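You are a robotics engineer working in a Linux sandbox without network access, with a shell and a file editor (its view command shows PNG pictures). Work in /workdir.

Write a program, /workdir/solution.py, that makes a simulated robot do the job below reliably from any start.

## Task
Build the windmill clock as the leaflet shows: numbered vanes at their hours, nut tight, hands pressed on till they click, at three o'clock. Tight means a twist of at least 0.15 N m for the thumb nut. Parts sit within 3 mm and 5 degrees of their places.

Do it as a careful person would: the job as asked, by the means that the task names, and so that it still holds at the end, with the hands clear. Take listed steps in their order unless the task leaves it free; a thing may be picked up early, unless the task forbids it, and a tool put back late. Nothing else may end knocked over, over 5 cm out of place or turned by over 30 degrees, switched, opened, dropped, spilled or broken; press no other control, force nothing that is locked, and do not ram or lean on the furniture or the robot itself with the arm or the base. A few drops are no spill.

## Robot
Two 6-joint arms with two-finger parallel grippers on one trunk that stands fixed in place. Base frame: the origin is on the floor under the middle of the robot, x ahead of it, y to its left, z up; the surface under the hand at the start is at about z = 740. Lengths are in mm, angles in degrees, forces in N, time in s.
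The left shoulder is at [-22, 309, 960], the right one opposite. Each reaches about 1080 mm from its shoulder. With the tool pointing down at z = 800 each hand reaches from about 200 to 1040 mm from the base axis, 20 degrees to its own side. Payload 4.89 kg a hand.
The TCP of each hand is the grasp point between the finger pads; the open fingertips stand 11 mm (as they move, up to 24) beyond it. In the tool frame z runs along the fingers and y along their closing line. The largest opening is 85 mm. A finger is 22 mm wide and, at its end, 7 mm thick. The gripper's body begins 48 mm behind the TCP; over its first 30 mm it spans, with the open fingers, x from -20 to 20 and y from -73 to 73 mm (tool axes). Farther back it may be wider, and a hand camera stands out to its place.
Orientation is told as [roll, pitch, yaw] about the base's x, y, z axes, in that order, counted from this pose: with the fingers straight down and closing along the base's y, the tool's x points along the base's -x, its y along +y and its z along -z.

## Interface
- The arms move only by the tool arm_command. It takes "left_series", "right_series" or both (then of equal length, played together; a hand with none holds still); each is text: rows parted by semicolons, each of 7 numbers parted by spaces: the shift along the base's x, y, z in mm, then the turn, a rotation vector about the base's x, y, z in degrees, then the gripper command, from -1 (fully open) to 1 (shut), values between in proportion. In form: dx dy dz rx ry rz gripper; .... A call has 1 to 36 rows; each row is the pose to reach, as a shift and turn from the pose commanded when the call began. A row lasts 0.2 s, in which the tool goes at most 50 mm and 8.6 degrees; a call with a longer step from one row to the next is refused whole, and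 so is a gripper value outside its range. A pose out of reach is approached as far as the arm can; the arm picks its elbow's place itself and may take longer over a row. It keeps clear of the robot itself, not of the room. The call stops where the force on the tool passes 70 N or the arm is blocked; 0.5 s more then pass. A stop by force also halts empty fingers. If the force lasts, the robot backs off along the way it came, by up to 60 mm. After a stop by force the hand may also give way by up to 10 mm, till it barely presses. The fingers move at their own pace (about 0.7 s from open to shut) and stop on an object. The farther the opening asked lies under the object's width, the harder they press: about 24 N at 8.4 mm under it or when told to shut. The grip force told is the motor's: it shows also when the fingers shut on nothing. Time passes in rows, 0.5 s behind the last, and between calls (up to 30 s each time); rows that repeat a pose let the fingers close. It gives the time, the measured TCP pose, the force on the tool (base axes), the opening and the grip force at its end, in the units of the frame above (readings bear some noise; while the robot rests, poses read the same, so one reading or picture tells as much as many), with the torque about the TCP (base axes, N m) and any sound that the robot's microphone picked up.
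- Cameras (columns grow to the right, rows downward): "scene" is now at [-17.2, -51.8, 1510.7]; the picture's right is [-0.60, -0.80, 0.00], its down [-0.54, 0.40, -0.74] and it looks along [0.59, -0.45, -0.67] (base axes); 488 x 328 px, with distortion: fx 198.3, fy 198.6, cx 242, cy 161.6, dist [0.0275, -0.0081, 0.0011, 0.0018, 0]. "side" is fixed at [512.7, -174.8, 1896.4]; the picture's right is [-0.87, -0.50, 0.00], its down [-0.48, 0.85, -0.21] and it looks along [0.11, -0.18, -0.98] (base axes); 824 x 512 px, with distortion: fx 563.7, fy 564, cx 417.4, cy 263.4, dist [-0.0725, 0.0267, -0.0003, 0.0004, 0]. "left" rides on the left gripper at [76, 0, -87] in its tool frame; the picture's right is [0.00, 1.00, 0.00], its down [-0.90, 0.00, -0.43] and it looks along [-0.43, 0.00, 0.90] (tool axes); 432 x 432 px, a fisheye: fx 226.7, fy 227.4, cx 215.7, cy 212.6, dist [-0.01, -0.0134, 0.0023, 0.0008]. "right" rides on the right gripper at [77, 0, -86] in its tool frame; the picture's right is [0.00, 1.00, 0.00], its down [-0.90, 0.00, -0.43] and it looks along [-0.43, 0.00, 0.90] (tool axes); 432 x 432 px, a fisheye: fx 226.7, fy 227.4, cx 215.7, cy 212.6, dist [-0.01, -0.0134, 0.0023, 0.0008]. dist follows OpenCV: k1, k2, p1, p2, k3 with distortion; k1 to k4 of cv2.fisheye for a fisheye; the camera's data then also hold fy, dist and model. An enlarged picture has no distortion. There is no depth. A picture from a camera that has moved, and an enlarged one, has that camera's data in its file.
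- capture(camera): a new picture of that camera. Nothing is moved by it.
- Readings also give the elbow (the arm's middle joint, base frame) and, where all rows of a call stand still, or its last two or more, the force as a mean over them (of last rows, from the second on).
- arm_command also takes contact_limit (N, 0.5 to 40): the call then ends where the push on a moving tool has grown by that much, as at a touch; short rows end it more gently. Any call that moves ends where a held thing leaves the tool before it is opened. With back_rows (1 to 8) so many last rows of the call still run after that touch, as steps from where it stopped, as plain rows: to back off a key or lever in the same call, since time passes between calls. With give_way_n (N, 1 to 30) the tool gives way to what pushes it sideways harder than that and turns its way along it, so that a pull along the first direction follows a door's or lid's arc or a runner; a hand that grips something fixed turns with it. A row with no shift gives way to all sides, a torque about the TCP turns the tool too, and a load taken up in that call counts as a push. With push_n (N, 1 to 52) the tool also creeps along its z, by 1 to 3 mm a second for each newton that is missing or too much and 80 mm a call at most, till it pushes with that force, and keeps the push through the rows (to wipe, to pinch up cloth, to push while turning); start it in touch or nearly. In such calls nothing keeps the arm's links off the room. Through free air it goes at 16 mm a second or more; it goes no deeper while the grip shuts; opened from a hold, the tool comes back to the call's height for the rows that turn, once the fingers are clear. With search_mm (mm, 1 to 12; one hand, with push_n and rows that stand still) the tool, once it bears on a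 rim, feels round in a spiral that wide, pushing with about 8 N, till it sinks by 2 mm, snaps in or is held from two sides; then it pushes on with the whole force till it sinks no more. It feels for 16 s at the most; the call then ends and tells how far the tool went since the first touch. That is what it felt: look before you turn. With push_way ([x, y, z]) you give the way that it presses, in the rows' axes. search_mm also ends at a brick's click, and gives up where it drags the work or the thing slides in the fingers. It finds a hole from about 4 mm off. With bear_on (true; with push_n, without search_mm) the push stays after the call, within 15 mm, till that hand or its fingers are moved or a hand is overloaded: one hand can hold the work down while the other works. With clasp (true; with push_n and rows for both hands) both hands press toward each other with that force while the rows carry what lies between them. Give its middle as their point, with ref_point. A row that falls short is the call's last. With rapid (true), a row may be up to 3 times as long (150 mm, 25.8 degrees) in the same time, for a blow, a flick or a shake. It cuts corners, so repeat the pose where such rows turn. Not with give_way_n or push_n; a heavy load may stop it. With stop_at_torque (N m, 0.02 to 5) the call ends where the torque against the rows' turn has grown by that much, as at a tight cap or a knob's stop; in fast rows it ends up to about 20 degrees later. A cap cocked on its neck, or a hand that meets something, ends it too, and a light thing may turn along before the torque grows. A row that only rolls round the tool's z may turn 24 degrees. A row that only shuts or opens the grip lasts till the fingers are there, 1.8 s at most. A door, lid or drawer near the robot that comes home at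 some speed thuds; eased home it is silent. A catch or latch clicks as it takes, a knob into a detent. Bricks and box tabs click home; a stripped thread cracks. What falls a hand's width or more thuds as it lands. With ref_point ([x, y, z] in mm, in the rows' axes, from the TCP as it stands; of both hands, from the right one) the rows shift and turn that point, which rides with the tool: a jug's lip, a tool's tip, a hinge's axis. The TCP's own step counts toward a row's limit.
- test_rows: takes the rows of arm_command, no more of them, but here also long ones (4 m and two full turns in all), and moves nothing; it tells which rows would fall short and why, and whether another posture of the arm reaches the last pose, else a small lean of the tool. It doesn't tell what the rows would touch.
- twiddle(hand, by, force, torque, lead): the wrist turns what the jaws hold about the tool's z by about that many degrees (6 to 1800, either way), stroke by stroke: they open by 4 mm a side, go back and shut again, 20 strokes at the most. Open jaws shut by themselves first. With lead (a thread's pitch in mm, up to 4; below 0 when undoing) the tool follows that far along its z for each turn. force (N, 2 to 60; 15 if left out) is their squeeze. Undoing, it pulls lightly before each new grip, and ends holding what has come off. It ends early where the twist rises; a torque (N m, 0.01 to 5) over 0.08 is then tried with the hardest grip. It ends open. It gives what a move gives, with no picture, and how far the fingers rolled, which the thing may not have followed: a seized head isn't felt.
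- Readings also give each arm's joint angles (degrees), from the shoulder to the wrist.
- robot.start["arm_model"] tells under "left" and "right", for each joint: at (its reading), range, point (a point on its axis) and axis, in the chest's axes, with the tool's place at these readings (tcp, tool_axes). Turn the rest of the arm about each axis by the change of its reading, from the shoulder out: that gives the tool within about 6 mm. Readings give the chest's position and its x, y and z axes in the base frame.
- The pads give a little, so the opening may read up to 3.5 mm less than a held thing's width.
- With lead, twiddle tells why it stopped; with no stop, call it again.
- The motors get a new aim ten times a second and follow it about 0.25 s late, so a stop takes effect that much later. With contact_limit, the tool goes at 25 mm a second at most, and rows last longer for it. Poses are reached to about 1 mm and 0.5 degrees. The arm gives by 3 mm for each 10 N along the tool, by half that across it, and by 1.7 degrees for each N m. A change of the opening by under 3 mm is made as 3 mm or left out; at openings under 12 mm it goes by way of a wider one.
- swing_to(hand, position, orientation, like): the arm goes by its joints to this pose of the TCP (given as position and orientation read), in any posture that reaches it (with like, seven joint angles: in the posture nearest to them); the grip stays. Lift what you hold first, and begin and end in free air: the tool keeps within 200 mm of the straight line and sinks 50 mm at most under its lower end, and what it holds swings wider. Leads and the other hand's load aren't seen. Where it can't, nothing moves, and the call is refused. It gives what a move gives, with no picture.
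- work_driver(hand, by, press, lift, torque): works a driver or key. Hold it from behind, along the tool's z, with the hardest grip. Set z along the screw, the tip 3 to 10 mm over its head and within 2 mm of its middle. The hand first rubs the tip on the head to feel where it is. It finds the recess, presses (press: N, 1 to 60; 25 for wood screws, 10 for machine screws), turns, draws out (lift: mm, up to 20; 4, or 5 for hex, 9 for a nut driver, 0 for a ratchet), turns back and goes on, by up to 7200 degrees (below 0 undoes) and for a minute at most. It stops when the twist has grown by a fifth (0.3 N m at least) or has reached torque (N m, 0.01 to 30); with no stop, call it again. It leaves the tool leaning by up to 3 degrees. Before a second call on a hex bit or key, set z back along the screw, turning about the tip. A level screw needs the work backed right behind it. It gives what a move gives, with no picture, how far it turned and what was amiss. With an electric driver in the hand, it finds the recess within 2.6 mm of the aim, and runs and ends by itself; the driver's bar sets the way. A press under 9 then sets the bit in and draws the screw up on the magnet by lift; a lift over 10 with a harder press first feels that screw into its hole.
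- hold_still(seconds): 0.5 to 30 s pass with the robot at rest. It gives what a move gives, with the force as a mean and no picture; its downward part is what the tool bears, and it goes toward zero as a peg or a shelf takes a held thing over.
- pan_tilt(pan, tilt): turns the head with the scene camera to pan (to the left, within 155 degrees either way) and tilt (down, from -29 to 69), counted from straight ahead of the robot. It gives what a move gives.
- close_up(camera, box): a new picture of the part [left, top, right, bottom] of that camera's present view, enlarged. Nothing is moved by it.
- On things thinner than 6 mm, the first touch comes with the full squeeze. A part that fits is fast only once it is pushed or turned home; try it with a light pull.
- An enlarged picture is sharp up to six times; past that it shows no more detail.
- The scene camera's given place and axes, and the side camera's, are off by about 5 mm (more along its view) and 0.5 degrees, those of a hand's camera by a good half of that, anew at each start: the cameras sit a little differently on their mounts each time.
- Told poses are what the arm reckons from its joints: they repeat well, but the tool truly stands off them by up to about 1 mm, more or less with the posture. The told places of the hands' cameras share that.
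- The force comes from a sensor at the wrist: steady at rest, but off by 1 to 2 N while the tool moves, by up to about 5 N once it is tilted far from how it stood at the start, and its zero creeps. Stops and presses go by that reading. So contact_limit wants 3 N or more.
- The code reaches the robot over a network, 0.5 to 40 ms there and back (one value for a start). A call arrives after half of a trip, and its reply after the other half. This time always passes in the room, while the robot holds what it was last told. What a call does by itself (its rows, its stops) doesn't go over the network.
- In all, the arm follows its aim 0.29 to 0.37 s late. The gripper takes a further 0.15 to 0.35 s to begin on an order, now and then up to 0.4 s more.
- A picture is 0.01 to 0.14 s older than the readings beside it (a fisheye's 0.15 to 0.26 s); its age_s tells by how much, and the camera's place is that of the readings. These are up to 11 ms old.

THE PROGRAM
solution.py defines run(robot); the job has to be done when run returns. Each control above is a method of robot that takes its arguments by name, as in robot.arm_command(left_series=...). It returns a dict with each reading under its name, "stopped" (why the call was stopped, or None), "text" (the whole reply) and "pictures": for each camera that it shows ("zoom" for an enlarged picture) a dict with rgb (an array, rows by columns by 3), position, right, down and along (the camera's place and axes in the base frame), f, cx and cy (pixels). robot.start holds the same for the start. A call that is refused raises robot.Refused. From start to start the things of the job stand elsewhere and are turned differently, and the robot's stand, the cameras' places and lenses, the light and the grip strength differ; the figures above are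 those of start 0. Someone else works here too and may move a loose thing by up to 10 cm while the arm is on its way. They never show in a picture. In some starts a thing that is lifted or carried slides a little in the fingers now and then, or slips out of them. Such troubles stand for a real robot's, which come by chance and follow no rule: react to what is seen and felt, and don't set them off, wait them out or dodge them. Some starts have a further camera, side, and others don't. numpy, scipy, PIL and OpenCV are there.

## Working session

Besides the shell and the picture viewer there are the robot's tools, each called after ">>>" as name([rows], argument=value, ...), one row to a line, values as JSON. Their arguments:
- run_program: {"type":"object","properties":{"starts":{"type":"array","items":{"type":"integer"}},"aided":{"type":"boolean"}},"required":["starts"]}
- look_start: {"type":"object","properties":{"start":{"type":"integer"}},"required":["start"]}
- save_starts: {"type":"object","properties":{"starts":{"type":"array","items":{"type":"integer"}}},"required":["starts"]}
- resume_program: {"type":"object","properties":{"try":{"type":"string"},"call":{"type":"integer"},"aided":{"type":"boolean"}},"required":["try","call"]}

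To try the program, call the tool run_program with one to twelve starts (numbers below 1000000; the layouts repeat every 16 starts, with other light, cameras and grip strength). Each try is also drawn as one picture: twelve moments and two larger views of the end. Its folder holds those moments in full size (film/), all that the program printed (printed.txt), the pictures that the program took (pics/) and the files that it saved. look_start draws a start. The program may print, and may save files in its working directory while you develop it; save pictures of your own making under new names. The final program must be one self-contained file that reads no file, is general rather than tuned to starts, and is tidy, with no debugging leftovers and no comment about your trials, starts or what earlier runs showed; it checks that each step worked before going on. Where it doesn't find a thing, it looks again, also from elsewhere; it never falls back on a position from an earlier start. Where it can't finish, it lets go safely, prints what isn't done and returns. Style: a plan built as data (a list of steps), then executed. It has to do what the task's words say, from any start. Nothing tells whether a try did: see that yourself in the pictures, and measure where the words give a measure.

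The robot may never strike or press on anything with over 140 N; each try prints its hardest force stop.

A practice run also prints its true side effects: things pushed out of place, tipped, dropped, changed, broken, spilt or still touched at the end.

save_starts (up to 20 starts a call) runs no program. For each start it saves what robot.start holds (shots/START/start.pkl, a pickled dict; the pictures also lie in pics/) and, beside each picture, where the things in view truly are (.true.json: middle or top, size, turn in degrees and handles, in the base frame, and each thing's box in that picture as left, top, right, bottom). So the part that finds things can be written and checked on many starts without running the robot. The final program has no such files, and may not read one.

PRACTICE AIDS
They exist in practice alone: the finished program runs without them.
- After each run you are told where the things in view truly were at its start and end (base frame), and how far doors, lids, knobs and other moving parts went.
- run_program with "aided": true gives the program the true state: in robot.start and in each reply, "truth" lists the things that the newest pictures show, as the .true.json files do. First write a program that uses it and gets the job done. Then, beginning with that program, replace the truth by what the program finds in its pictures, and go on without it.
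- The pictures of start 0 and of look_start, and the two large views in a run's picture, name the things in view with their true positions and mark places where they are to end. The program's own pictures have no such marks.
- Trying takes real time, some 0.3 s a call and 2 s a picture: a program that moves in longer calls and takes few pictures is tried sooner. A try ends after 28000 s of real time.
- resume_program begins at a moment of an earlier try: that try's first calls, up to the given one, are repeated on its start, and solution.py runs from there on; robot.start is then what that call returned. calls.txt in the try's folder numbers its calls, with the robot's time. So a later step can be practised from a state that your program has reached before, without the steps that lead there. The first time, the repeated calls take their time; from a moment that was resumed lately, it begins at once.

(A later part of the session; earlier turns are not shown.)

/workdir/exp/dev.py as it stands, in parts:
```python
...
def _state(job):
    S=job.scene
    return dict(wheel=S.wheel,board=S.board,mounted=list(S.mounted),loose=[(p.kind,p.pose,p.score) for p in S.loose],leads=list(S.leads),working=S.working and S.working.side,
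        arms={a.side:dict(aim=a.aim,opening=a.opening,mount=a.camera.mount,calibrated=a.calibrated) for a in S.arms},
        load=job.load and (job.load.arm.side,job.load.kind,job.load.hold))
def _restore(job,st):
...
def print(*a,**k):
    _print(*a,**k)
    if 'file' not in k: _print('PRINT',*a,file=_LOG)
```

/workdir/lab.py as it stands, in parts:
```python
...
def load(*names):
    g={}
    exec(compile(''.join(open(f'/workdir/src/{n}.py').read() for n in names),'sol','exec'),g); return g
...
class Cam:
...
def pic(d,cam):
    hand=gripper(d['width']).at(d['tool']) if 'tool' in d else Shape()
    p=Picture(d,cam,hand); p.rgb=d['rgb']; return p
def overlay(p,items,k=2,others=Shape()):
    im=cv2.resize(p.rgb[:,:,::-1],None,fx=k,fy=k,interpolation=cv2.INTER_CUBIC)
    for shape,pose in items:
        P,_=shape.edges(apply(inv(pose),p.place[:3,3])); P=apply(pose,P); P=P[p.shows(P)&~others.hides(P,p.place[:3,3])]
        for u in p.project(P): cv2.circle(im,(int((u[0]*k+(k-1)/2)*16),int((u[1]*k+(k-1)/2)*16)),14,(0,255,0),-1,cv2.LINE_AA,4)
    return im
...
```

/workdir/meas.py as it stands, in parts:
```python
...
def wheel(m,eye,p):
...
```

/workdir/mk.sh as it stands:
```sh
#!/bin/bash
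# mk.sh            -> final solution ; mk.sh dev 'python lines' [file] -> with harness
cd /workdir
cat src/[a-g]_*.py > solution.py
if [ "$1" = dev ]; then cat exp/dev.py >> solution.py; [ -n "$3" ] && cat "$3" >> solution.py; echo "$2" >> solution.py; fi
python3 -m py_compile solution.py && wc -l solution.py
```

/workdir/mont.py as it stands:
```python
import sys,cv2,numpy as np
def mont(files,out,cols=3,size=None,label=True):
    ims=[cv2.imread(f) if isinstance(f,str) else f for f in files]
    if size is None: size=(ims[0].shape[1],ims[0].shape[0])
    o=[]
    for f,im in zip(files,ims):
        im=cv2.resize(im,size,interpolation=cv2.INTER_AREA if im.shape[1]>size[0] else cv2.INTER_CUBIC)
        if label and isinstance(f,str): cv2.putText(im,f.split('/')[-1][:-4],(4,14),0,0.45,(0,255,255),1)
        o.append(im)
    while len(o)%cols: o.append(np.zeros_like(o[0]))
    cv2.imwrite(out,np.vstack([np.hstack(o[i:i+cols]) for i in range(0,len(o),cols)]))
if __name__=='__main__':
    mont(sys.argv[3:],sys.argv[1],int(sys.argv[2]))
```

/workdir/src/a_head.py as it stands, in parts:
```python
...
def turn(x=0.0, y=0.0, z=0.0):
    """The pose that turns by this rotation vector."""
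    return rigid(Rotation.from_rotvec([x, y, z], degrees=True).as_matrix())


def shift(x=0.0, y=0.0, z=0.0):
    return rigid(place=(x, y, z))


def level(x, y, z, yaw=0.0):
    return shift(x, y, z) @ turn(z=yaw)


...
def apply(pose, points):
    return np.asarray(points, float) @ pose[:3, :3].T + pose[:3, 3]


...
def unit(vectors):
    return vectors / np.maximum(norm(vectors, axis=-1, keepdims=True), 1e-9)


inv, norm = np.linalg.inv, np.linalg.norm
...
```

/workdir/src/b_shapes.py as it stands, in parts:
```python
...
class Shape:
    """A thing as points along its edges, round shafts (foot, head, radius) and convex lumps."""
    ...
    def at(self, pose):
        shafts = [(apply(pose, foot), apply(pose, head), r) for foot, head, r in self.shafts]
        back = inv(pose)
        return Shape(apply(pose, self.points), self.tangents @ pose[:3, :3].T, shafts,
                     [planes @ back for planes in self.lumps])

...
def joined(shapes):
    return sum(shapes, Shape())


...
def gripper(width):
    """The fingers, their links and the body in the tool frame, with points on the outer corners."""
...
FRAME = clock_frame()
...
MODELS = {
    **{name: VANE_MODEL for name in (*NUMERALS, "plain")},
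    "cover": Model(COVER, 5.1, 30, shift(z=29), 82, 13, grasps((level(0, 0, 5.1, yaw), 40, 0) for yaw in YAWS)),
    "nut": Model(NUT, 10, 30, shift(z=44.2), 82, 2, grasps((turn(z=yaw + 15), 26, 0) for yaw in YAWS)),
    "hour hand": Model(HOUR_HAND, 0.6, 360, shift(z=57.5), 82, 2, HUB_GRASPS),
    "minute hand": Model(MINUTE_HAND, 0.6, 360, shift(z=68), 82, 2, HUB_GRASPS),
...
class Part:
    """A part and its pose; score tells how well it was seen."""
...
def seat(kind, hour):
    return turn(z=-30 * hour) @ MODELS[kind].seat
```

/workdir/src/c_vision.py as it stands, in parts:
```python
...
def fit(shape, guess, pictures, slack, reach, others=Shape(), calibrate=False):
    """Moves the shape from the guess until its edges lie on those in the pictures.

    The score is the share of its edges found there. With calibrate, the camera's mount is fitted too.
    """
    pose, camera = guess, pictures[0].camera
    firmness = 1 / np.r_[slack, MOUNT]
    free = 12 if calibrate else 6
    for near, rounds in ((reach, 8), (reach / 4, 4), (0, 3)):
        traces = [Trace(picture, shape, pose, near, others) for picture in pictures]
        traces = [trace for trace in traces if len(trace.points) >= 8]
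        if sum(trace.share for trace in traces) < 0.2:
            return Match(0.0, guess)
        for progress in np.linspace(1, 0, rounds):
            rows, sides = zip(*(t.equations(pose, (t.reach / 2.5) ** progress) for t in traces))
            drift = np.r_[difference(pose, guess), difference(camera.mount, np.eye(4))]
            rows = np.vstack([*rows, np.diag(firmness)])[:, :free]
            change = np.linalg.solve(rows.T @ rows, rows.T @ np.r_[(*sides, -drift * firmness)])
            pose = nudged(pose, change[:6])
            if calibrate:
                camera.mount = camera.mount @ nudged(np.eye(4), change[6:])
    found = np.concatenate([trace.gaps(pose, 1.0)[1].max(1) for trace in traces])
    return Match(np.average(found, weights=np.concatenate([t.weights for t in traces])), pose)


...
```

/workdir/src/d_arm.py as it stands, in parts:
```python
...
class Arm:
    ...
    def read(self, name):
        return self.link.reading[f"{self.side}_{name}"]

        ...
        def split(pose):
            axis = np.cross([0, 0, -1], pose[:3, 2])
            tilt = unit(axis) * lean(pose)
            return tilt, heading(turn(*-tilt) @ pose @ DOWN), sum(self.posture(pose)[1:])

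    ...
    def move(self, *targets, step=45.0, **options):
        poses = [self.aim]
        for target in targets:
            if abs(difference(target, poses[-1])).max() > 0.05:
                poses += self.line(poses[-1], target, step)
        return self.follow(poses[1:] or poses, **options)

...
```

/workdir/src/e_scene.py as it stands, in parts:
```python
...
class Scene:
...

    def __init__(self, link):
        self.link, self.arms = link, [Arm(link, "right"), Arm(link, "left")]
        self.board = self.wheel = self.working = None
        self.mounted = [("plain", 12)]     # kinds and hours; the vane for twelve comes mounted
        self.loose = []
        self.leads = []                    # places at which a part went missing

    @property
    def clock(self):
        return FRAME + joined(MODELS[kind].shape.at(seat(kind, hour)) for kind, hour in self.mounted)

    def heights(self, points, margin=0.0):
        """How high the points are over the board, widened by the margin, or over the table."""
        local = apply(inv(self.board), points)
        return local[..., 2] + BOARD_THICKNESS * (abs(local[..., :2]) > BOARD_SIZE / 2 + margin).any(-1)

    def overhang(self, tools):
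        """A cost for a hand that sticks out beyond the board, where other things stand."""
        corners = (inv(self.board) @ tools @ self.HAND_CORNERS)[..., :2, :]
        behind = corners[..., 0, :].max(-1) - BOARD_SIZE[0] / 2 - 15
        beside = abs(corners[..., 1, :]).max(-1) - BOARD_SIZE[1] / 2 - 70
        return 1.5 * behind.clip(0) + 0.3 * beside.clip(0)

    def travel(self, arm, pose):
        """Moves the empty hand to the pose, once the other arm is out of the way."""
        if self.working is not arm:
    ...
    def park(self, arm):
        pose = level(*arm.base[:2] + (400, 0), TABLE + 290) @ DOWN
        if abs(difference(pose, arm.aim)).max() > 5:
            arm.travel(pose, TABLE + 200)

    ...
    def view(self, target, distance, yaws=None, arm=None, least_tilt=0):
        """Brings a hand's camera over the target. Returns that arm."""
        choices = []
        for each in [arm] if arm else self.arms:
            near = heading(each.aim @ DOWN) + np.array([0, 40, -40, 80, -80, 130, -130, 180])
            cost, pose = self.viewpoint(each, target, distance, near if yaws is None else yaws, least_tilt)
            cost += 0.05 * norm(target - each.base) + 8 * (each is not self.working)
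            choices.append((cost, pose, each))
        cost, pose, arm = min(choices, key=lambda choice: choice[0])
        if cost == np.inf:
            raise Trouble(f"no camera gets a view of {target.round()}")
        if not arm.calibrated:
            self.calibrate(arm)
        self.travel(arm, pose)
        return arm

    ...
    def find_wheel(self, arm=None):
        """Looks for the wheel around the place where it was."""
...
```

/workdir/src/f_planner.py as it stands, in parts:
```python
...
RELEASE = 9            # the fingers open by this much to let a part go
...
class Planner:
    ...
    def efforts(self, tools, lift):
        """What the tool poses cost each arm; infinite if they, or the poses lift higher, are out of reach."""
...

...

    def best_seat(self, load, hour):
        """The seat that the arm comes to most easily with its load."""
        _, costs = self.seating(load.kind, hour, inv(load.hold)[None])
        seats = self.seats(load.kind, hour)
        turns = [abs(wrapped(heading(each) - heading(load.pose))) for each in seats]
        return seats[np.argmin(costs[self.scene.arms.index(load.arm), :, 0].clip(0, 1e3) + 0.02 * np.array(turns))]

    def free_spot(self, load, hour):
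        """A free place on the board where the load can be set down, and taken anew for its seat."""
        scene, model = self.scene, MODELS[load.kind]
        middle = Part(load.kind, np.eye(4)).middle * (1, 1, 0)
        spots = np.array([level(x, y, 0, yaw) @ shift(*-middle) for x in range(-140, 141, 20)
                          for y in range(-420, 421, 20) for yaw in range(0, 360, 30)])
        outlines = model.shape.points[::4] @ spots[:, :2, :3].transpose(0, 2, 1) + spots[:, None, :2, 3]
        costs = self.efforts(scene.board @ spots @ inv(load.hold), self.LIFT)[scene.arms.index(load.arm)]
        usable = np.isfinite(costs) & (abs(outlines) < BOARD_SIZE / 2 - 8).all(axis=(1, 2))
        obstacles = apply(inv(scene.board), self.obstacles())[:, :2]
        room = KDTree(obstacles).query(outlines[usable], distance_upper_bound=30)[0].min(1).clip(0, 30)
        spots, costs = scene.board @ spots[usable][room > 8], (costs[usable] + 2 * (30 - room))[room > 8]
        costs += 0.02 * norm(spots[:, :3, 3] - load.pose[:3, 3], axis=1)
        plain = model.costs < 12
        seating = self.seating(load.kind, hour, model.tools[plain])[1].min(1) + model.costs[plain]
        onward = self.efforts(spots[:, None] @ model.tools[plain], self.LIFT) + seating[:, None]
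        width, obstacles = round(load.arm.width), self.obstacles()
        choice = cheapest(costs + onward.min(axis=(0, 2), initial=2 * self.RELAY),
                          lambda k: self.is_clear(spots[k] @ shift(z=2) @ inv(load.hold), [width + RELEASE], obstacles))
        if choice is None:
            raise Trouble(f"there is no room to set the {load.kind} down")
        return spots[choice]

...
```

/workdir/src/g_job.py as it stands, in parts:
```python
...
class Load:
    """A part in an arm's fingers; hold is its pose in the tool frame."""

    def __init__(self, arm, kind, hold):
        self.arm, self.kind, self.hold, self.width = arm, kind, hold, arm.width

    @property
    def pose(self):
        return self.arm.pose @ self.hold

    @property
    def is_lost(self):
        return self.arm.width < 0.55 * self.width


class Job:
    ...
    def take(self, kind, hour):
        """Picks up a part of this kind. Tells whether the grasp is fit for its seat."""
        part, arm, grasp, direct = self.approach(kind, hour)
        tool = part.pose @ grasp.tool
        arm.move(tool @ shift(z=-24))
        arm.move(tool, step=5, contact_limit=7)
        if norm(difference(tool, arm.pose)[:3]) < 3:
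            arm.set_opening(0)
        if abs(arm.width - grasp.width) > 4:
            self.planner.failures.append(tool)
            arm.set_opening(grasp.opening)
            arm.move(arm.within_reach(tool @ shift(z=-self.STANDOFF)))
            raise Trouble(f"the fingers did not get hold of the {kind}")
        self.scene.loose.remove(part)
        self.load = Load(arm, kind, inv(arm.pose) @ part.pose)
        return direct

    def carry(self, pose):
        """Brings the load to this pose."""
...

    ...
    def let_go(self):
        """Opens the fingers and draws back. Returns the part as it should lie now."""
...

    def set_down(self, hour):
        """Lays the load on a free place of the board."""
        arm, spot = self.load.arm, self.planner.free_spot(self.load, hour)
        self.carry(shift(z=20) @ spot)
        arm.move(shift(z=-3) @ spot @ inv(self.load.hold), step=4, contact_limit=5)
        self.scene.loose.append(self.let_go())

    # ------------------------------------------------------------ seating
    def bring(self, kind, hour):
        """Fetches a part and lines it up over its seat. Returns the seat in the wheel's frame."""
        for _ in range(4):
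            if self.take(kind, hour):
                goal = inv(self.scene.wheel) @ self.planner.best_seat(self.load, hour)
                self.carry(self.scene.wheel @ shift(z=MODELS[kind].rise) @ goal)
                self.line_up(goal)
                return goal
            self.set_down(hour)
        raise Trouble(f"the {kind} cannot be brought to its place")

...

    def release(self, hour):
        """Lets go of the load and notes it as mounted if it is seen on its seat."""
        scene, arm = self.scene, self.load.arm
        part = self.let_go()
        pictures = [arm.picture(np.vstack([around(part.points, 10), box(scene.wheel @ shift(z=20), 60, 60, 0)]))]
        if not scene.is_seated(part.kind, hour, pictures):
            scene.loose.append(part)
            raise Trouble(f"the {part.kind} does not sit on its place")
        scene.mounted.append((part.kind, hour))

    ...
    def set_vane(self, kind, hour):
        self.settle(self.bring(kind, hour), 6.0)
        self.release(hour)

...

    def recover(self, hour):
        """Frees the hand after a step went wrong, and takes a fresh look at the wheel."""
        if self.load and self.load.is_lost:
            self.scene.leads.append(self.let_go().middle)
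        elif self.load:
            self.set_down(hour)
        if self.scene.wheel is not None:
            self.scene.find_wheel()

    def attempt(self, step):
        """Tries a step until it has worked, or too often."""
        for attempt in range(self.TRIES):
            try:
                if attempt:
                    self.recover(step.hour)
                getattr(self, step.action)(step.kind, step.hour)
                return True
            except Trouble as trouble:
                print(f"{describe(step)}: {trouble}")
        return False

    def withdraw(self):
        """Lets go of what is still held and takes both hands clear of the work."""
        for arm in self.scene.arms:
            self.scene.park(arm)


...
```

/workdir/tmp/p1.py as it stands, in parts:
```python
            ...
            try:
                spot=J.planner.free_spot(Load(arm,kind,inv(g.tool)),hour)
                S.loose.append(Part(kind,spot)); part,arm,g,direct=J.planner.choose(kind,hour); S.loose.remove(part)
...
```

```bash
cd /workdir && cat >> lab.py <<'E'
def rundata(run): return pickle.load(open(f'/workdir/runs/{run}/dev.pkl','rb'))
def runpic(run,call,D=None):
    D=D or rundata(run); d=dict([m for m in D['meta'] if m['call']==call][0])
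    d['rgb']=cv2.imread(f'/workdir/runs/{run}/pics/{call:03d}_zoom.png')[:,:,::-1].copy()
    p=pic(d,Cam(d.get('mount',np.eye(4)))); p.d=d; return p
def clock_of(mounted): return FRAME+joined(MODELS[k].shape.at(seat(k,h)) for k,h in mounted)
def sheet(ims,cols=3,size=520,out='/workdir/tmp/a.png'):
    ims=[cv2.copyMakeBorder(cv2.resize(i,None,fx=size/max(i.shape[:2]),fy=size/max(i.shape[:2]),interpolation=cv2.INTER_AREA),0,size,0,size,0)[:size,:size] for i in ims]
    ims+=[0*ims[0]]*(-len(ims)%cols)
    cv2.imwrite(out,np.vstack([np.hstack(ims[k:k+cols]) for k in range(0,len(ims),cols)]))
def auto(p,k=2):
    d=p.d; items=[]; others=Shape()
    if d.get('load'): items.append((MODELS[d['load'][0]].shape,d['tool']@d['load'][1])); others=items[0][0].at(items[0][1])
    im=overlay(p,items+[(MODELS[k_].shape,T) for k_,T in d['loose']],k)
    im2=overlay(p,[(clock_of(d['mounted']),d['wheel'])],k,others)
    m=(im2[...,1]>200)&(im2[...,0]<80)&(im2[...,2]<80); im[m]=(255,255,0)
    return im
E
cat > tmp/v.py <<'E'
from lab import *
run='017_start9'; D=rundata(run)
sheet([auto(runpic(run,c,D)) for c in (57,63,99,104,108,114)])
E
python3 < tmp/v.py
```

```text
[ WARN:0@0.811] global loadsave.cpp:275 findDecoder imread_('/workdir/runs/017_start9/pics/099_zoom.png'): can't open/read file: check file path/integrity
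Traceback (most recent call last):
  File "<stdin>", line 3, in <module>
  File "/workdir/lab.py", line 31, in runpic
    d['rgb']=cv2.imread(f'/workdir/runs/{run}/pics/{call:03d}_zoom.png')[:,:,::-1].copy()
             ~~~~~~~~~~~~~~~~~~~~~~~~~~~~~~~~~~~~~~~~~~~~~~~~~~~~~~~~~~~^^^^^^^^^^
TypeError: 'NoneType' object is not subscriptable
```

View /workdir/tmp/a.png

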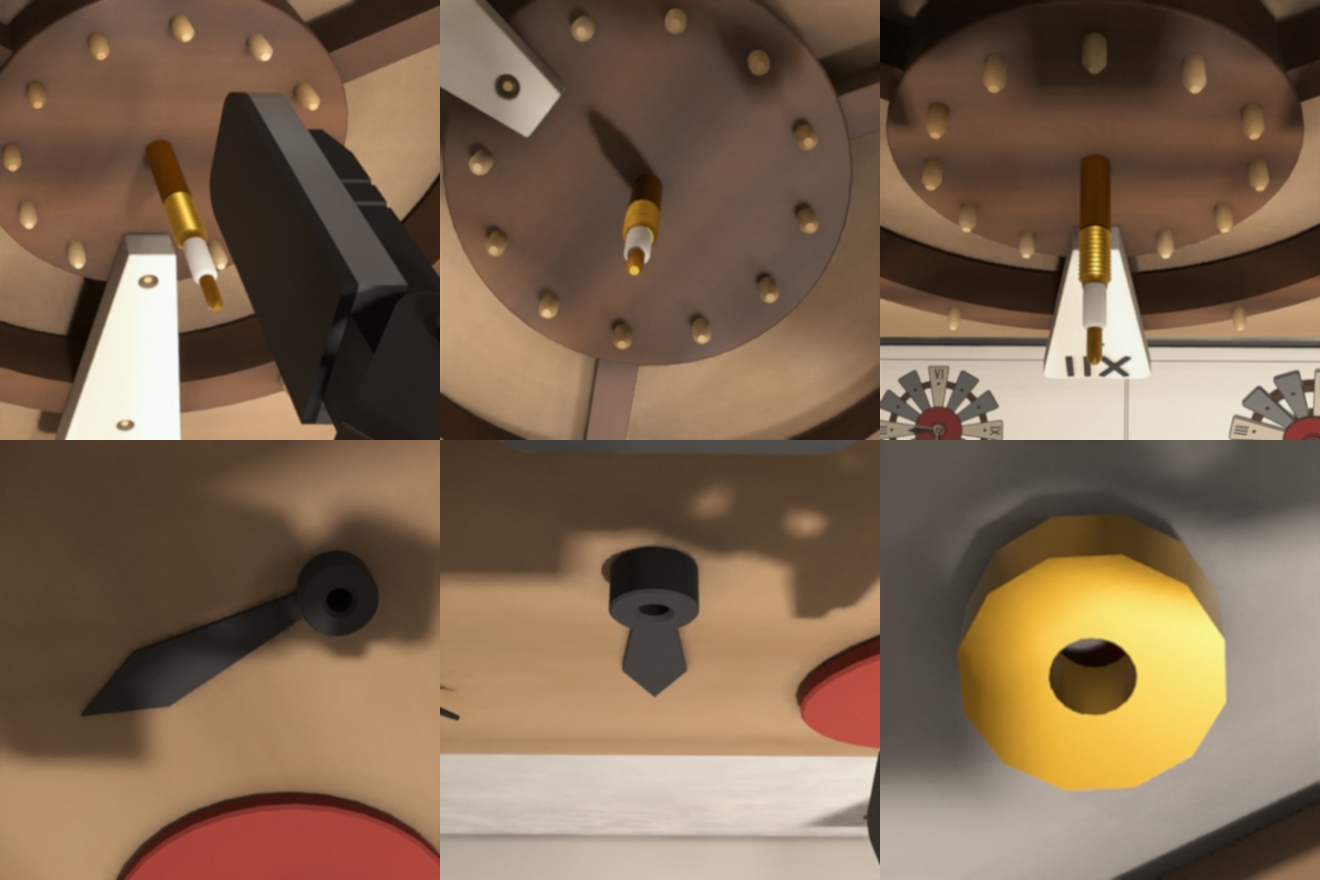

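```bash
cd /workdir && ls runs/017_start9/pics | grep png | tr '\n' ' '; ls -la runs/017_start9
```

```text
000_left.png 000_right.png 000_scene.png 000_side.png 001_zoom.png 002_zoom.png 007_zoom.png 010_zoom.png 011_zoom.png 015_zoom.png 016_zoom.png 020_zoom.png 021_zoom.png 025_zoom.png 026_zoom.png 030_zoom.png 031_zoom.png 032_zoom.png 033_zoom.png 038_zoom.png 042_zoom.png 043_zoom.png 047_zoom.png 048_zoom.png 051_zoom.png 052_zoom.png 056_zoom.png 057_zoom.png 061_zoom.png 062_zoom.png 063_zoom.png 064_zoom.png 068_zoom.png 076_zoom.png 085_zoom.png 088_zoom.png 095_zoom.png 104_zoom.png 109_zoom.png 116_zoom.png 119_zoom.png 125_zoom.png 130_zoom.png 137_zoom.png 146_zoom.png 151_zoom.png 157_zoom.png 167_zoom.png 171_zoom.png 178_zoom.png 187_zoom.png 192_zoom.png 198_zoom.png 207_zoom.png 212_zoom.png 218_zoom.png 227_zoom.png 232_zoom.png 238_zoom.png 247_zoom.png 251_zoom.png 258_zoom.png total 4332
drwxr-xr-x  4 agent agent    4096 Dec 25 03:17 .
drwxr-xr-x 29 agent agent    4096 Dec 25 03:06 ..
-rw-r--r--  1 agent agent    4957 Jan  1  1970 calls.txt
-rw-r--r--  1 agent agent 2929008 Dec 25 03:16 dev.pkl
drwxr-xr-x  2 agent agent    4096 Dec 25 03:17 film
-rw-r--r--  1 agent agent 1371330 Jan  1  1970 film.png
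-rw-r--r--  1 agent agent   25413 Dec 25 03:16 log.txt
drwxr-xr-x  2 agent agent    4096 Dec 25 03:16 pics
-rw-r--r--  1 agent agent     500 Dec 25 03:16 printed.txt
-rw-r--r--  1 agent agent   69047 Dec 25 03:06 solution.py
```

```bash
cd /workdir && head -40 runs/017_start9/calls.txt; wc -l runs/017_start9/calls.txt; awk '{print $4}' runs/017_start9/calls.txt | sort | uniq -c
```

```text
1 0.1 s close_up
2 0.3 s close_up
3 2.8 s arm_command
4 5.5 s arm_command
5 6.5 s hold_still
6 6.5 s close_up
7 8.9 s arm_command
8 9.9 s hold_still
9 9.9 s close_up
10 9.9 s close_up
11 13.6 s arm_command
12 14.6 s hold_still
13 14.6 s close_up
14 14.6 s close_up
15 18.3 s arm_command
16 19.3 s hold_still
17 19.4 s close_up
18 19.4 s close_up
19 23.5 s arm_command
20 24.5 s hold_still
21 24.5 s close_up
22 24.5 s close_up
23 30.7 s arm_command
24 31.7 s hold_still
25 31.7 s close_up
26 31.8 s close_up
27 31.8 s close_up
28 31.8 s close_up
29 43.1 s arm_command
30 46.6 s arm_command
31 47.6 s hold_still
32 47.6 s close_up
33 51.1 s arm_command
34 52.1 s hold_still
35 52.1 s close_up
36 52.1 s close_up
37 55.8 s arm_command
38 56.8 s hold_still
39 56.8 s close_up
40 56.8 s close_up
223 runs/017_start9/calls.txt
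    123 arm_command
     58 close_up
     42 hold_still
```

```bash
cd /workdir && python3 - <<'E'
s=open('lab.py').read()
s=s.replace("""    d['rgb']=cv2.imread(f'/workdir/runs/{run}/pics/{call:03d}_zoom.png')[:,:,::-1].copy()""","""    files=sorted(glob.glob(f'/workdir/runs/{run}/pics/*_zoom.png'),key=lambda f:int(f.split('/')[-1].split('_')[0]))[-len(D['meta']):]
    d['rgb']=cv2.imread(files[[m['call'] for m in D['meta']].index(call)])[:,:,::-1].copy()""")
open('lab.py','w').write(s)
E
python3 < tmp/v.py
```

```text
(no output)
```

View /workdir/tmp/a.png

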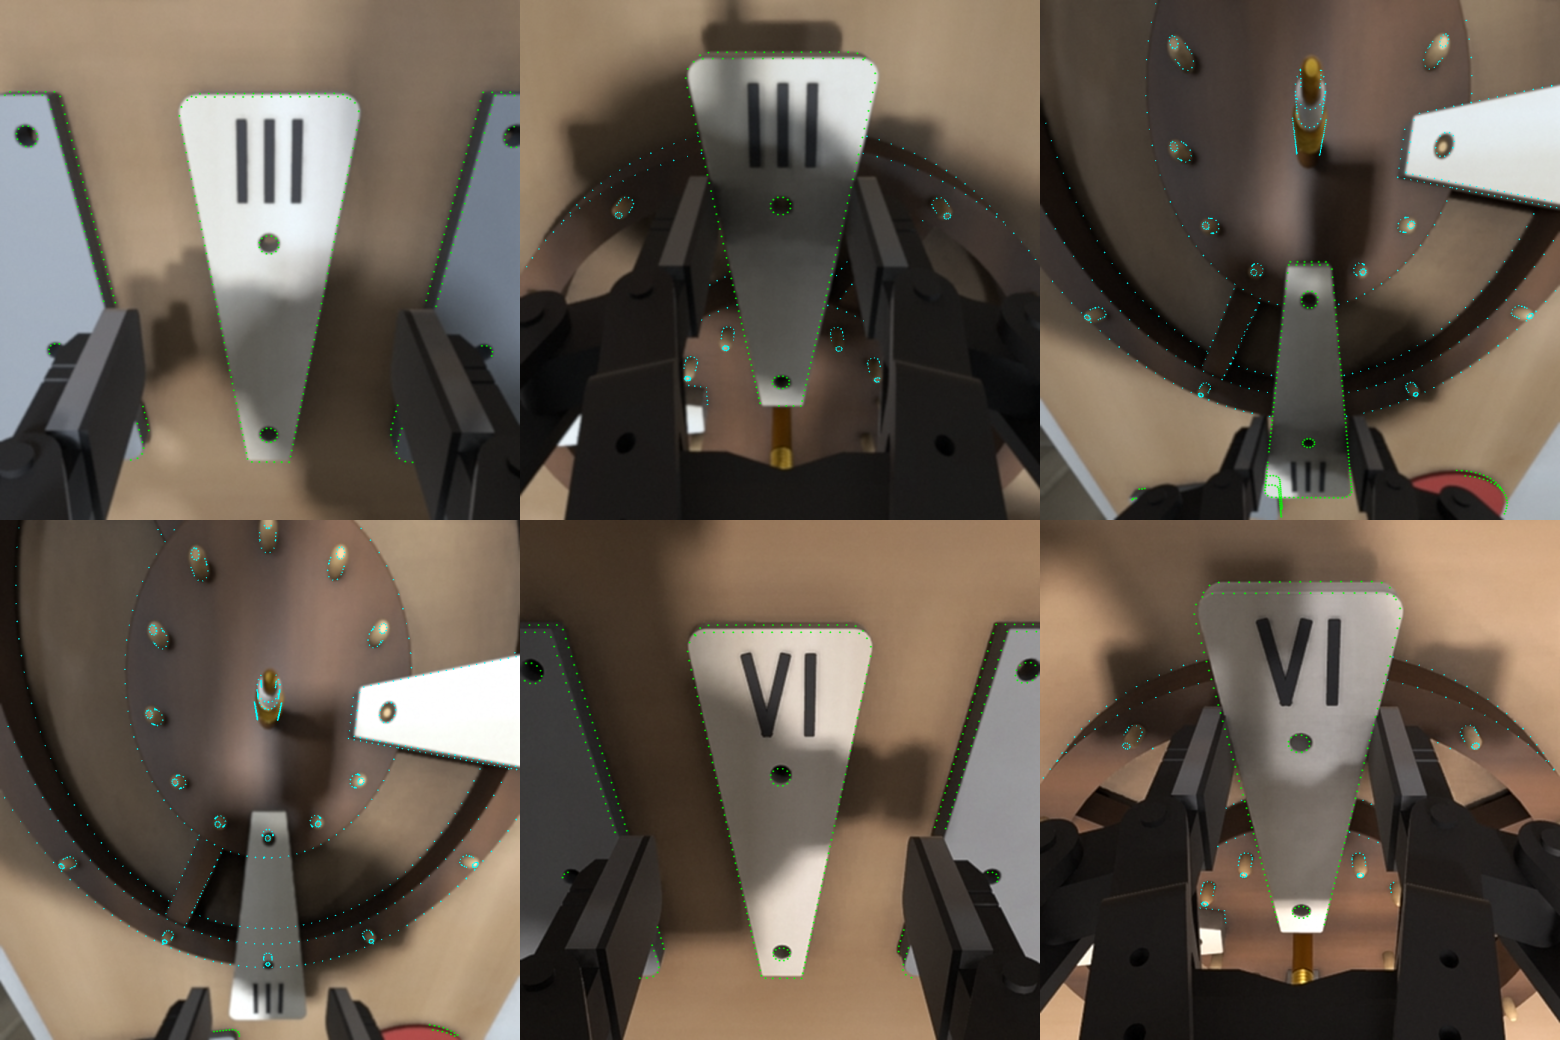

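```bash
cd /workdir && python3 - <<'E'
p='src/c_vision.py'; s=open(p).read()
s=s.replace("        if sum(trace.share for trace in traces) < 0.2:","        if sum(max(trace.share, len(trace.points) / 400) for trace in traces) < 0.2:")
open(p,'w').write(s)
p='src/e_scene.py'; s=open(p).read()
s=s.replace("+ 8 * (each is not self.working)","+ 15 * (each is not self.working)")
open(p,'w').write(s)
p='src/f_planner.py'; s=open(p).read()
s=s.replace('''        """A free place on the board where the load can be set down, and taken anew for its seat."""
        scene, model = self.scene, MODELS[load.kind]
''','''        """A free place on the board where the load can be set down, and taken anew for its seat."""
        scene, model, tool = self.scene, MODELS[load.kind], load.stance @ inv(load.hold)
''')
s=s.replace("self.efforts(scene.board @ spots @ inv(load.hold), self.LIFT)","self.efforts(scene.board @ spots @ tool, self.LIFT)")
s=s.replace("spots[k] @ shift(z=2) @ inv(load.hold), [width + RELEASE]","spots[k] @ tool, [width + RELEASE]")
open(p,'w').write(s)
p='src/g_job.py'; s=open(p).read()
s=s.replace('''    @property
    def is_lost(self):''','''    @property
    def stance(self):
        """The part's pose as it first touches flat ground, with the fingertips level."""
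        tool = inv(self.hold)
        closing = tool[:3, 1]
        levelled = turn(*unit(np.cross((0, 0, 1), closing)) * np.degrees(np.arcsin(closing[2])))
        points = np.vstack([MODELS[self.kind].shape.points, apply(tool, gripper(round(self.width)).points)])
        return shift(z=-apply(levelled, points)[:, 2].min()) @ levelled

    @property
    def is_lost(self):''')
s=s.replace('''        arm, spot = self.load.arm, self.planner.free_spot(self.load, hour)
        self.carry(shift(z=20) @ spot)
        arm.move(shift(z=-3) @ spot @ inv(self.load.hold), step=4, contact_limit=5)
        self.scene.loose.append(self.let_go())
''','''        load, spot = self.load, self.planner.free_spot(self.load, hour)
        self.carry(shift(z=18) @ spot @ load.stance)
        load.arm.move(shift(z=-6) @ spot @ load.stance @ inv(load.hold), step=3, contact_limit=4)
        self.let_go()
        self.scene.loose.append(Part(load.kind, spot))
''')
s=s.replace('''        for arm in self.scene.arms:
            self.scene.park(arm)
''','''        for move in (self.free_hand, *(functools.partial(self.scene.park, arm) for arm in self.scene.arms)):
            try:
                move()
            except Trouble as trouble:
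                print(f"withdrawing: {trouble}")
''')
s=s.replace('''    def recover(self, hour):
        """Frees the hand after a step went wrong, and takes a fresh look at the wheel."""
        if self.load and self.load.is_lost:
            self.scene.leads.append(self.let_go().middle)
        elif self.load:
            self.set_down(hour)
        if self.scene.wheel is not None:
            self.scene.find_wheel()
''','''    def free_hand(self):
        if self.load and self.load.is_lost:
            self.scene.leads.append(self.let_go().middle)
        elif self.load:
            self.set_down()

    def recover(self):
        """Frees the hand after a step went wrong, and takes a fresh look at the wheel."""
        self.free_hand()
        if self.scene.wheel is not None:
            self.scene.find_wheel()
''')
s=s.replace("self.recover(step.hour)","self.recover()")
s=s.replace("def set_down(self, hour):","def set_down(self):").replace("self.set_down(hour)","self.set_down()").replace("free_spot(self.load, hour)","free_spot(self.load)")
s=s.replace('''    """A part in an arm's fingers; hold is its pose in the tool frame."""

    def __init__(self, arm, kind, hold):
        self.arm, self.kind, self.hold, self.width = arm, kind, hold, arm.width
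''','''    """A part in an arm's fingers, meant for this hour; hold is its pose in the tool frame."""

    def __init__(self, arm, kind, hour, hold):
        self.arm, self.kind, self.hour, self.hold, self.width = arm, kind, hour, hold, arm.width
''')
s=s.replace("Load(arm, kind, inv(arm.pose) @ part.pose)","Load(arm, kind, hour, inv(arm.pose) @ part.pose)")
s=s.replace("best_seat(self.load, hour)","best_seat(self.load)")
s=s.replace('''    def release(self, hour):
        """Lets go of the load and notes it as mounted if it is seen on its seat."""
        scene, arm = self.scene, self.load.arm
''','''    def release(self):
        """Lets go of the load and notes it as mounted if it is seen on its seat."""
        scene, arm, hour = self.scene, self.load.arm, self.load.hour
''').replace("self.release(hour)","self.release()")
open(p,'w').write(s)
p='src/f_planner.py'; s=open(p).read()
s=s.replace("def best_seat(self, load, hour):","def best_seat(self, load):").replace("def free_spot(self, load, hour):","def free_spot(self, load):").replace("load.kind, hour","load.kind, load.hour")
open(p,'w').write(s)
s=open('exp/dev.py').read()
s=s.replace("(job.load.arm.side,job.load.kind,job.load.hold)","(job.load.arm.side,job.load.kind,job.load.hour,job.load.hold)")
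open('exp/dev.py','w').write(s)
s=open('tmp/p1.py').read()
s=s.replace("Load(arm,kind,inv(g.tool)),hour)","Load(arm,kind,hour,inv(g.tool)))")
open('tmp/p1.py','w').write(s)
E
python3 < tmp/p1.py | tr '|' '\n' | grep -A1 RELAY | tr '\n' '|'; ./mk.sh dev 'STOP_AT="start_nut"'
```

```text
 pla11:r x15 p24 c7 RELAY[-19.9 400.0 0.0 | yaw 0.0 lean 0.0] 1.0s r p0 True |--| pla11:l x-39 p18 c56 RELAY[100.0 400.0 0.0 | yaw -30.0 lean 0.0] 0.7s l p0 True |--| pla11:l x-30 p18 c54 RELAY[100.1 400.0 0.0 | yaw -0.0 lean 0.0] 0.9s l p18 True |--| min12:r x0 p18 c13 RELAY[20.0 -429.5 0.0 | yaw 90.0 lean 0.0] 0.5s r p0 True|1413 solution.py
```

>>> run_program(starts=[9,0,2,6])

```text
start 9: the program ran to its end; ended at 401 s after 250 calls; force stops 0; side effects: none; picture: runs/018_start9/film.png
truly, at the start (base frame, mm): plain vane middle [750.0, -180.0, 753.0], turned -90.0 degrees; plain vane middle [750.0, 250.0, 753.0], turned -90.0 degrees; number three vane middle [910.0, 316.0, 754.0], turned 90.0 degrees; plain vane middle [750.0, -312.0, 753.0], turned -90.0 degrees; plain vane middle [750.0, 316.0, 753.0], turned 90.0 degrees; number six vane middle [750.0, -246.0, 754.0], turned 90.0 degrees; plain vane middle [745.0, 487.0, 753.0], turned -128.0 degrees; plain vane middle [910.0, 250.0, 753.0], turned -90.0 degrees; number nine vane middle [750.0, 382.0, 754.0], turned -90.0 degrees; plain vane middle [910.0, 382.0, 753.0], turned -90.0 degrees; plain vane middle [952.0, 480.0, 753.0], turned 135.0 degrees; hub cover middle [949.0, -206.0, 757.0], turned -2.0 degrees; thumb nut middle [794.0, -380.0, 754.0], turned 117.0 degrees; hour hand middle [914.0, -314.0, 754.0], turned 22.0 degrees; minute hand middle [851.0, -465.0, 750.0], turned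 170.0 degrees; clock frame middle [852.0, 35.0, 787.0], turned -90.0 degrees
truly, at the end (base frame, mm): plain vane middle [913.0, 82.0, 773.0], turned -59.0 degrees; plain vane middle [788.0, 115.0, 773.0], turned 31.0 degrees; number three vane middle [835.0, -57.0, 774.0], turned -180.0 degrees; plain vane middle [753.0, -313.0, 753.0], turned -91.0 degrees; plain vane middle [755.0, 80.0, 773.0], turned 60.0 degrees; number six vane middle [743.0, 34.0, 774.0], turned 90.0 degrees; plain vane middle [751.0, 492.0, 752.0], turned -126.0 degrees; plain vane middle [880.0, 115.0, 773.0], turned -29.0 degrees; number nine vane middle [833.0, 127.0, 774.0], turned 1.0 degrees; plain vane middle [915.0, 384.0, 753.0], turned -89.0 degrees; plain vane middle [952.0, 480.0, 753.0], turned 135.0 degrees; hub cover middle [949.0, -206.0, 757.0], turned -2.0 degrees; thumb nut middle [794.0, -380.0, 754.0], turned 117.0 degrees; hour hand middle [914.0, -314.0, 754.0], turned 22.0 degrees; minute hand middle [851.0, -465.0, 750.0], turned 170.0 degrees
set vane (plain at 1): the fingers did not get hold of the plain
set vane (plain at 7): the fingers did not get hold of the plain
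set vane (plain at 7): the fingers did not get hold of the plain
set vane (plain at 7): the fingers did not get hold of the plain
set vane (plain at 7): the fingers did not get hold of the plain
set vane (plain at 7): the fingers did not get hold of the plain
set vane (plain at 7): the fingers did not get hold of the plain
set vane (plain at 7): the fingers did not get hold of the plain
reached step 8 of 19 calls 250 t 400.6 real 577

start 0: the program ran to its end; ended at 369 s after 227 calls; force stops 0; side effects: none; picture: runs/018_start0/film.png
truly, at the start (base frame, mm): plain vane middle [439.0, -551.0, 753.0], turned -135.0 degrees; plain vane middle [743.0, -247.0, 753.0], turned -135.0 degrees; number three vane middle [902.0, -314.0, 754.0], turned 45.0 degrees; plain vane middle [345.0, -645.0, 753.0], turned -135.0 degrees; plain vane middle [789.0, -201.0, 753.0], turned 45.0 degrees; number six vane middle [392.0, -598.0, 754.0], turned 45.0 degrees; plain vane middle [934.0, -92.0, 753.0], turned 149.0 degrees; plain vane middle [856.0, -360.0, 753.0], turned -135.0 degrees; number nine vane middle [836.0, -154.0, 754.0], turned -135.0 degrees; plain vane middle [949.0, -267.0, 753.0], turned -135.0 degrees; plain vane middle [1027.0, -177.0, 749.0], turned -135.0 degrees; hub cover middle [562.0, -712.0, 757.0], turned 20.0 degrees; thumb nut middle [311.0, -713.0, 754.0], turned 162.0 degrees; hour hand middle [440.0, -744.0, 754.0], turned -45.0 degrees; minute hand middle [351.0, -794.0, 754.0], turned 93.0 degrees
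truly, at the end (base frame, mm): plain vane middle [674.0, -371.0, 773.0], turned -15.0 degrees; plain vane middle [627.0, -549.0, 773.0], turned 166.0 degrees; number three vane middle [586.0, -526.0, 774.0], turned 136.0 degrees; plain vane middle [562.0, -484.0, 773.0], turned 105.0 degrees; plain vane middle [561.0, -437.0, 773.0], turned 75.0 degrees; number six vane middle [585.0, -396.0, 774.0], turned 45.0 degrees; plain vane middle [740.0, -436.0, 773.0], turned -75.0 degrees; plain vane middle [675.0, -549.0, 773.0], turned -165.0 degrees; number nine vane middle [716.0, -395.0, 774.0], turned -45.0 degrees; plain vane middle [626.0, -371.0, 773.0], turned 15.0 degrees; plain vane middle [1027.0, -177.0, 749.0], turned -135.0 degrees; hub cover middle [562.0, -712.0, 757.0], turned 20.0 degrees; thumb nut middle [311.0, -713.0, 754.0], turned 162.0 degrees; hour hand middle [440.0, -744.0, 754.0], turned -45.0 degrees; minute hand middle [351.0, -794.0, 754.0], turned 93.0 degrees; clock frame middle [663.0, -472.0, 787.0], turned -135.0 degrees
set vane (plain at 11): no plain can be grasped where it lies
set vane (plain at 11): no plain can be grasped where it lies
set vane (plain at 11): no plain can be grasped where it lies
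set vane (plain at 11): no plain can be grasped where it lies
set vane (plain at 11): no plain can be grasped where it lies
set vane (plain at 11): no plain can be grasped where it lies
set vane (plain at 11): no plain can be grasped where it lies
reached step 11 of 19 calls 227 t 368.9 real 531

start 2: the program ran to its end; ended at 424 s after 264 calls; force stops 0; side effects: none; picture: runs/018_start2/film.png
truly, at the start (base frame, mm): plain vane middle [700.0, -180.0, 753.0], turned -90.0 degrees; plain vane middle [700.0, 250.0, 753.0], turned -90.0 degrees; number three vane middle [860.0, 316.0, 754.0], turned 90.0 degrees; plain vane middle [700.0, -312.0, 753.0], turned -90.0 degrees; plain vane middle [700.0, 316.0, 753.0], turned 90.0 degrees; number six vane middle [700.0, -246.0, 754.0], turned 90.0 degrees; plain vane middle [700.0, 448.0, 753.0], turned 90.0 degrees; plain vane middle [860.0, 250.0, 753.0], turned -90.0 degrees; number nine vane middle [700.0, 382.0, 754.0], turned -90.0 degrees; plain vane middle [860.0, 382.0, 753.0], turned -90.0 degrees; plain vane middle [970.0, 510.0, 748.0], turned -159.0 degrees; hub cover middle [844.0, -214.0, 757.0], turned -179.0 degrees; thumb nut middle [699.0, -411.0, 754.0], turned 28.0 degrees; hour hand middle [838.0, -315.0, 754.0], turned 0.0 degrees; minute hand middle [894.0, -428.0, 745.0], turned -95.0 degrees; clock frame middle [802.0, 35.0, 787.0], turned -90.0 degrees
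truly, at the end (base frame, mm): plain vane middle [865.0, -11.0, 773.0], turned -120.0 degrees; plain vane middle [739.0, -45.0, 773.0], turned 150.0 degrees; number three vane middle [785.0, -57.0, 774.0], turned -180.0 degrees; plain vane middle [831.0, 115.0, 773.0], turned -30.0 degrees; plain vane middle [705.0, -11.0, 773.0], turned 120.0 degrees; number six vane middle [692.0, 36.0, 774.0], turned 90.0 degrees; plain vane middle [705.0, 82.0, 773.0], turned 60.0 degrees; plain vane middle [831.0, -45.0, 773.0], turned -150.0 degrees; number nine vane middle [785.0, 127.0, 774.0], turned 0.0 degrees; plain vane middle [739.0, 115.0, 773.0], turned 30.0 degrees; plain vane middle [865.0, 81.0, 773.0], turned -60.0 degrees; hub cover middle [785.0, 36.0, 786.0], turned -153.0 degrees; thumb nut middle [699.0, -411.0, 754.0], turned 28.0 degrees; hour hand middle [838.0, -315.0, 754.0], turned 0.0 degrees; minute hand middle [894.0, -428.0, 745.0], turned -95.0 degrees; clock frame middle [802.0, 35.0, 787.0], turned -90.0 degrees
set vane (IX at 9): the IX slipped or met something on its way
reached step 14 of 19 calls 264 t 424.3 real 644

start 6: the program ran to its end; ended at 496 s after 307 calls; force stops 0; side effects: none; picture: runs/018_start6/film.png
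truly, at the start (base frame, mm): plain vane middle [704.0, -195.0, 753.0], turned -91.0 degrees; plain vane middle [750.0, 200.0, 753.0], turned -90.0 degrees; number three vane middle [910.0, 266.0, 754.0], turned 90.0 degrees; plain vane middle [750.0, -362.0, 753.0], turned -90.0 degrees; plain vane middle [750.0, 266.0, 753.0], turned 90.0 degrees; number six vane middle [750.0, -296.0, 754.0], turned 90.0 degrees; plain vane middle [757.0, 455.0, 751.0], turned -151.0 degrees; plain vane middle [910.0, 200.0, 753.0], turned -90.0 degrees; number nine vane middle [750.0, 332.0, 754.0], turned -90.0 degrees; plain vane middle [910.0, 332.0, 753.0], turned -90.0 degrees; plain vane middle [995.0, 450.0, 751.0], turned -123.0 degrees; hub cover middle [920.0, -265.0, 757.0], turned -90.0 degrees; thumb nut middle [769.0, -446.0, 754.0], turned 103.0 degrees; hour hand middle [888.0, -365.0, 754.0], turned 0.0 degrees; minute hand middle [901.0, -473.0, 745.0], turned -88.0 degrees; clock frame middle [852.0, -15.0, 787.0], turned -90.0 degrees
truly, at the end (base frame, mm): plain vane middle [915.0, -61.0, 773.0], turned -120.0 degrees; plain vane middle [789.0, -95.0, 773.0], turned 150.0 degrees; number three vane middle [835.0, -107.0, 774.0], turned -180.0 degrees; plain vane middle [881.0, -95.0, 773.0], turned -149.0 degrees; plain vane middle [754.0, 31.0, 773.0], turned 60.0 degrees; number six vane middle [742.0, -15.0, 774.0], turned 90.0 degrees; plain vane middle [880.0, 65.0, 773.0], turned -29.0 degrees; plain vane middle [755.0, -61.0, 773.0], turned 120.0 degrees; number nine vane middle [834.0, 77.0, 774.0], turned 0.0 degrees; plain vane middle [788.0, 65.0, 773.0], turned 31.0 degrees; plain vane middle [877.0, 339.0, 753.0], turned -91.0 degrees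; hub cover middle [920.0, -265.0, 757.0], turned -90.0 degrees; thumb nut middle [769.0, -446.0, 754.0], turned 103.0 degrees; hour hand middle [888.0, -365.0, 754.0], turned 0.0 degrees; minute hand middle [901.0, -473.0, 745.0], turned -88.0 degrees
set vane (plain at 11): the fingers did not get hold of the plain
set vane (plain at 11): the fingers did not get hold of the plain
set vane (plain at 11): the fingers did not get hold of the plain
set vane (plain at 11): the fingers did not get hold of the plain
set vane (plain at 11): the fingers did not get hold of the plain
set vane (plain at 11): the fingers did not get hold of the plain
set vane (plain at 11): the fingers did not get hold of the plain
reached step 11 of 19 calls 307 t 496.0 real 739
```

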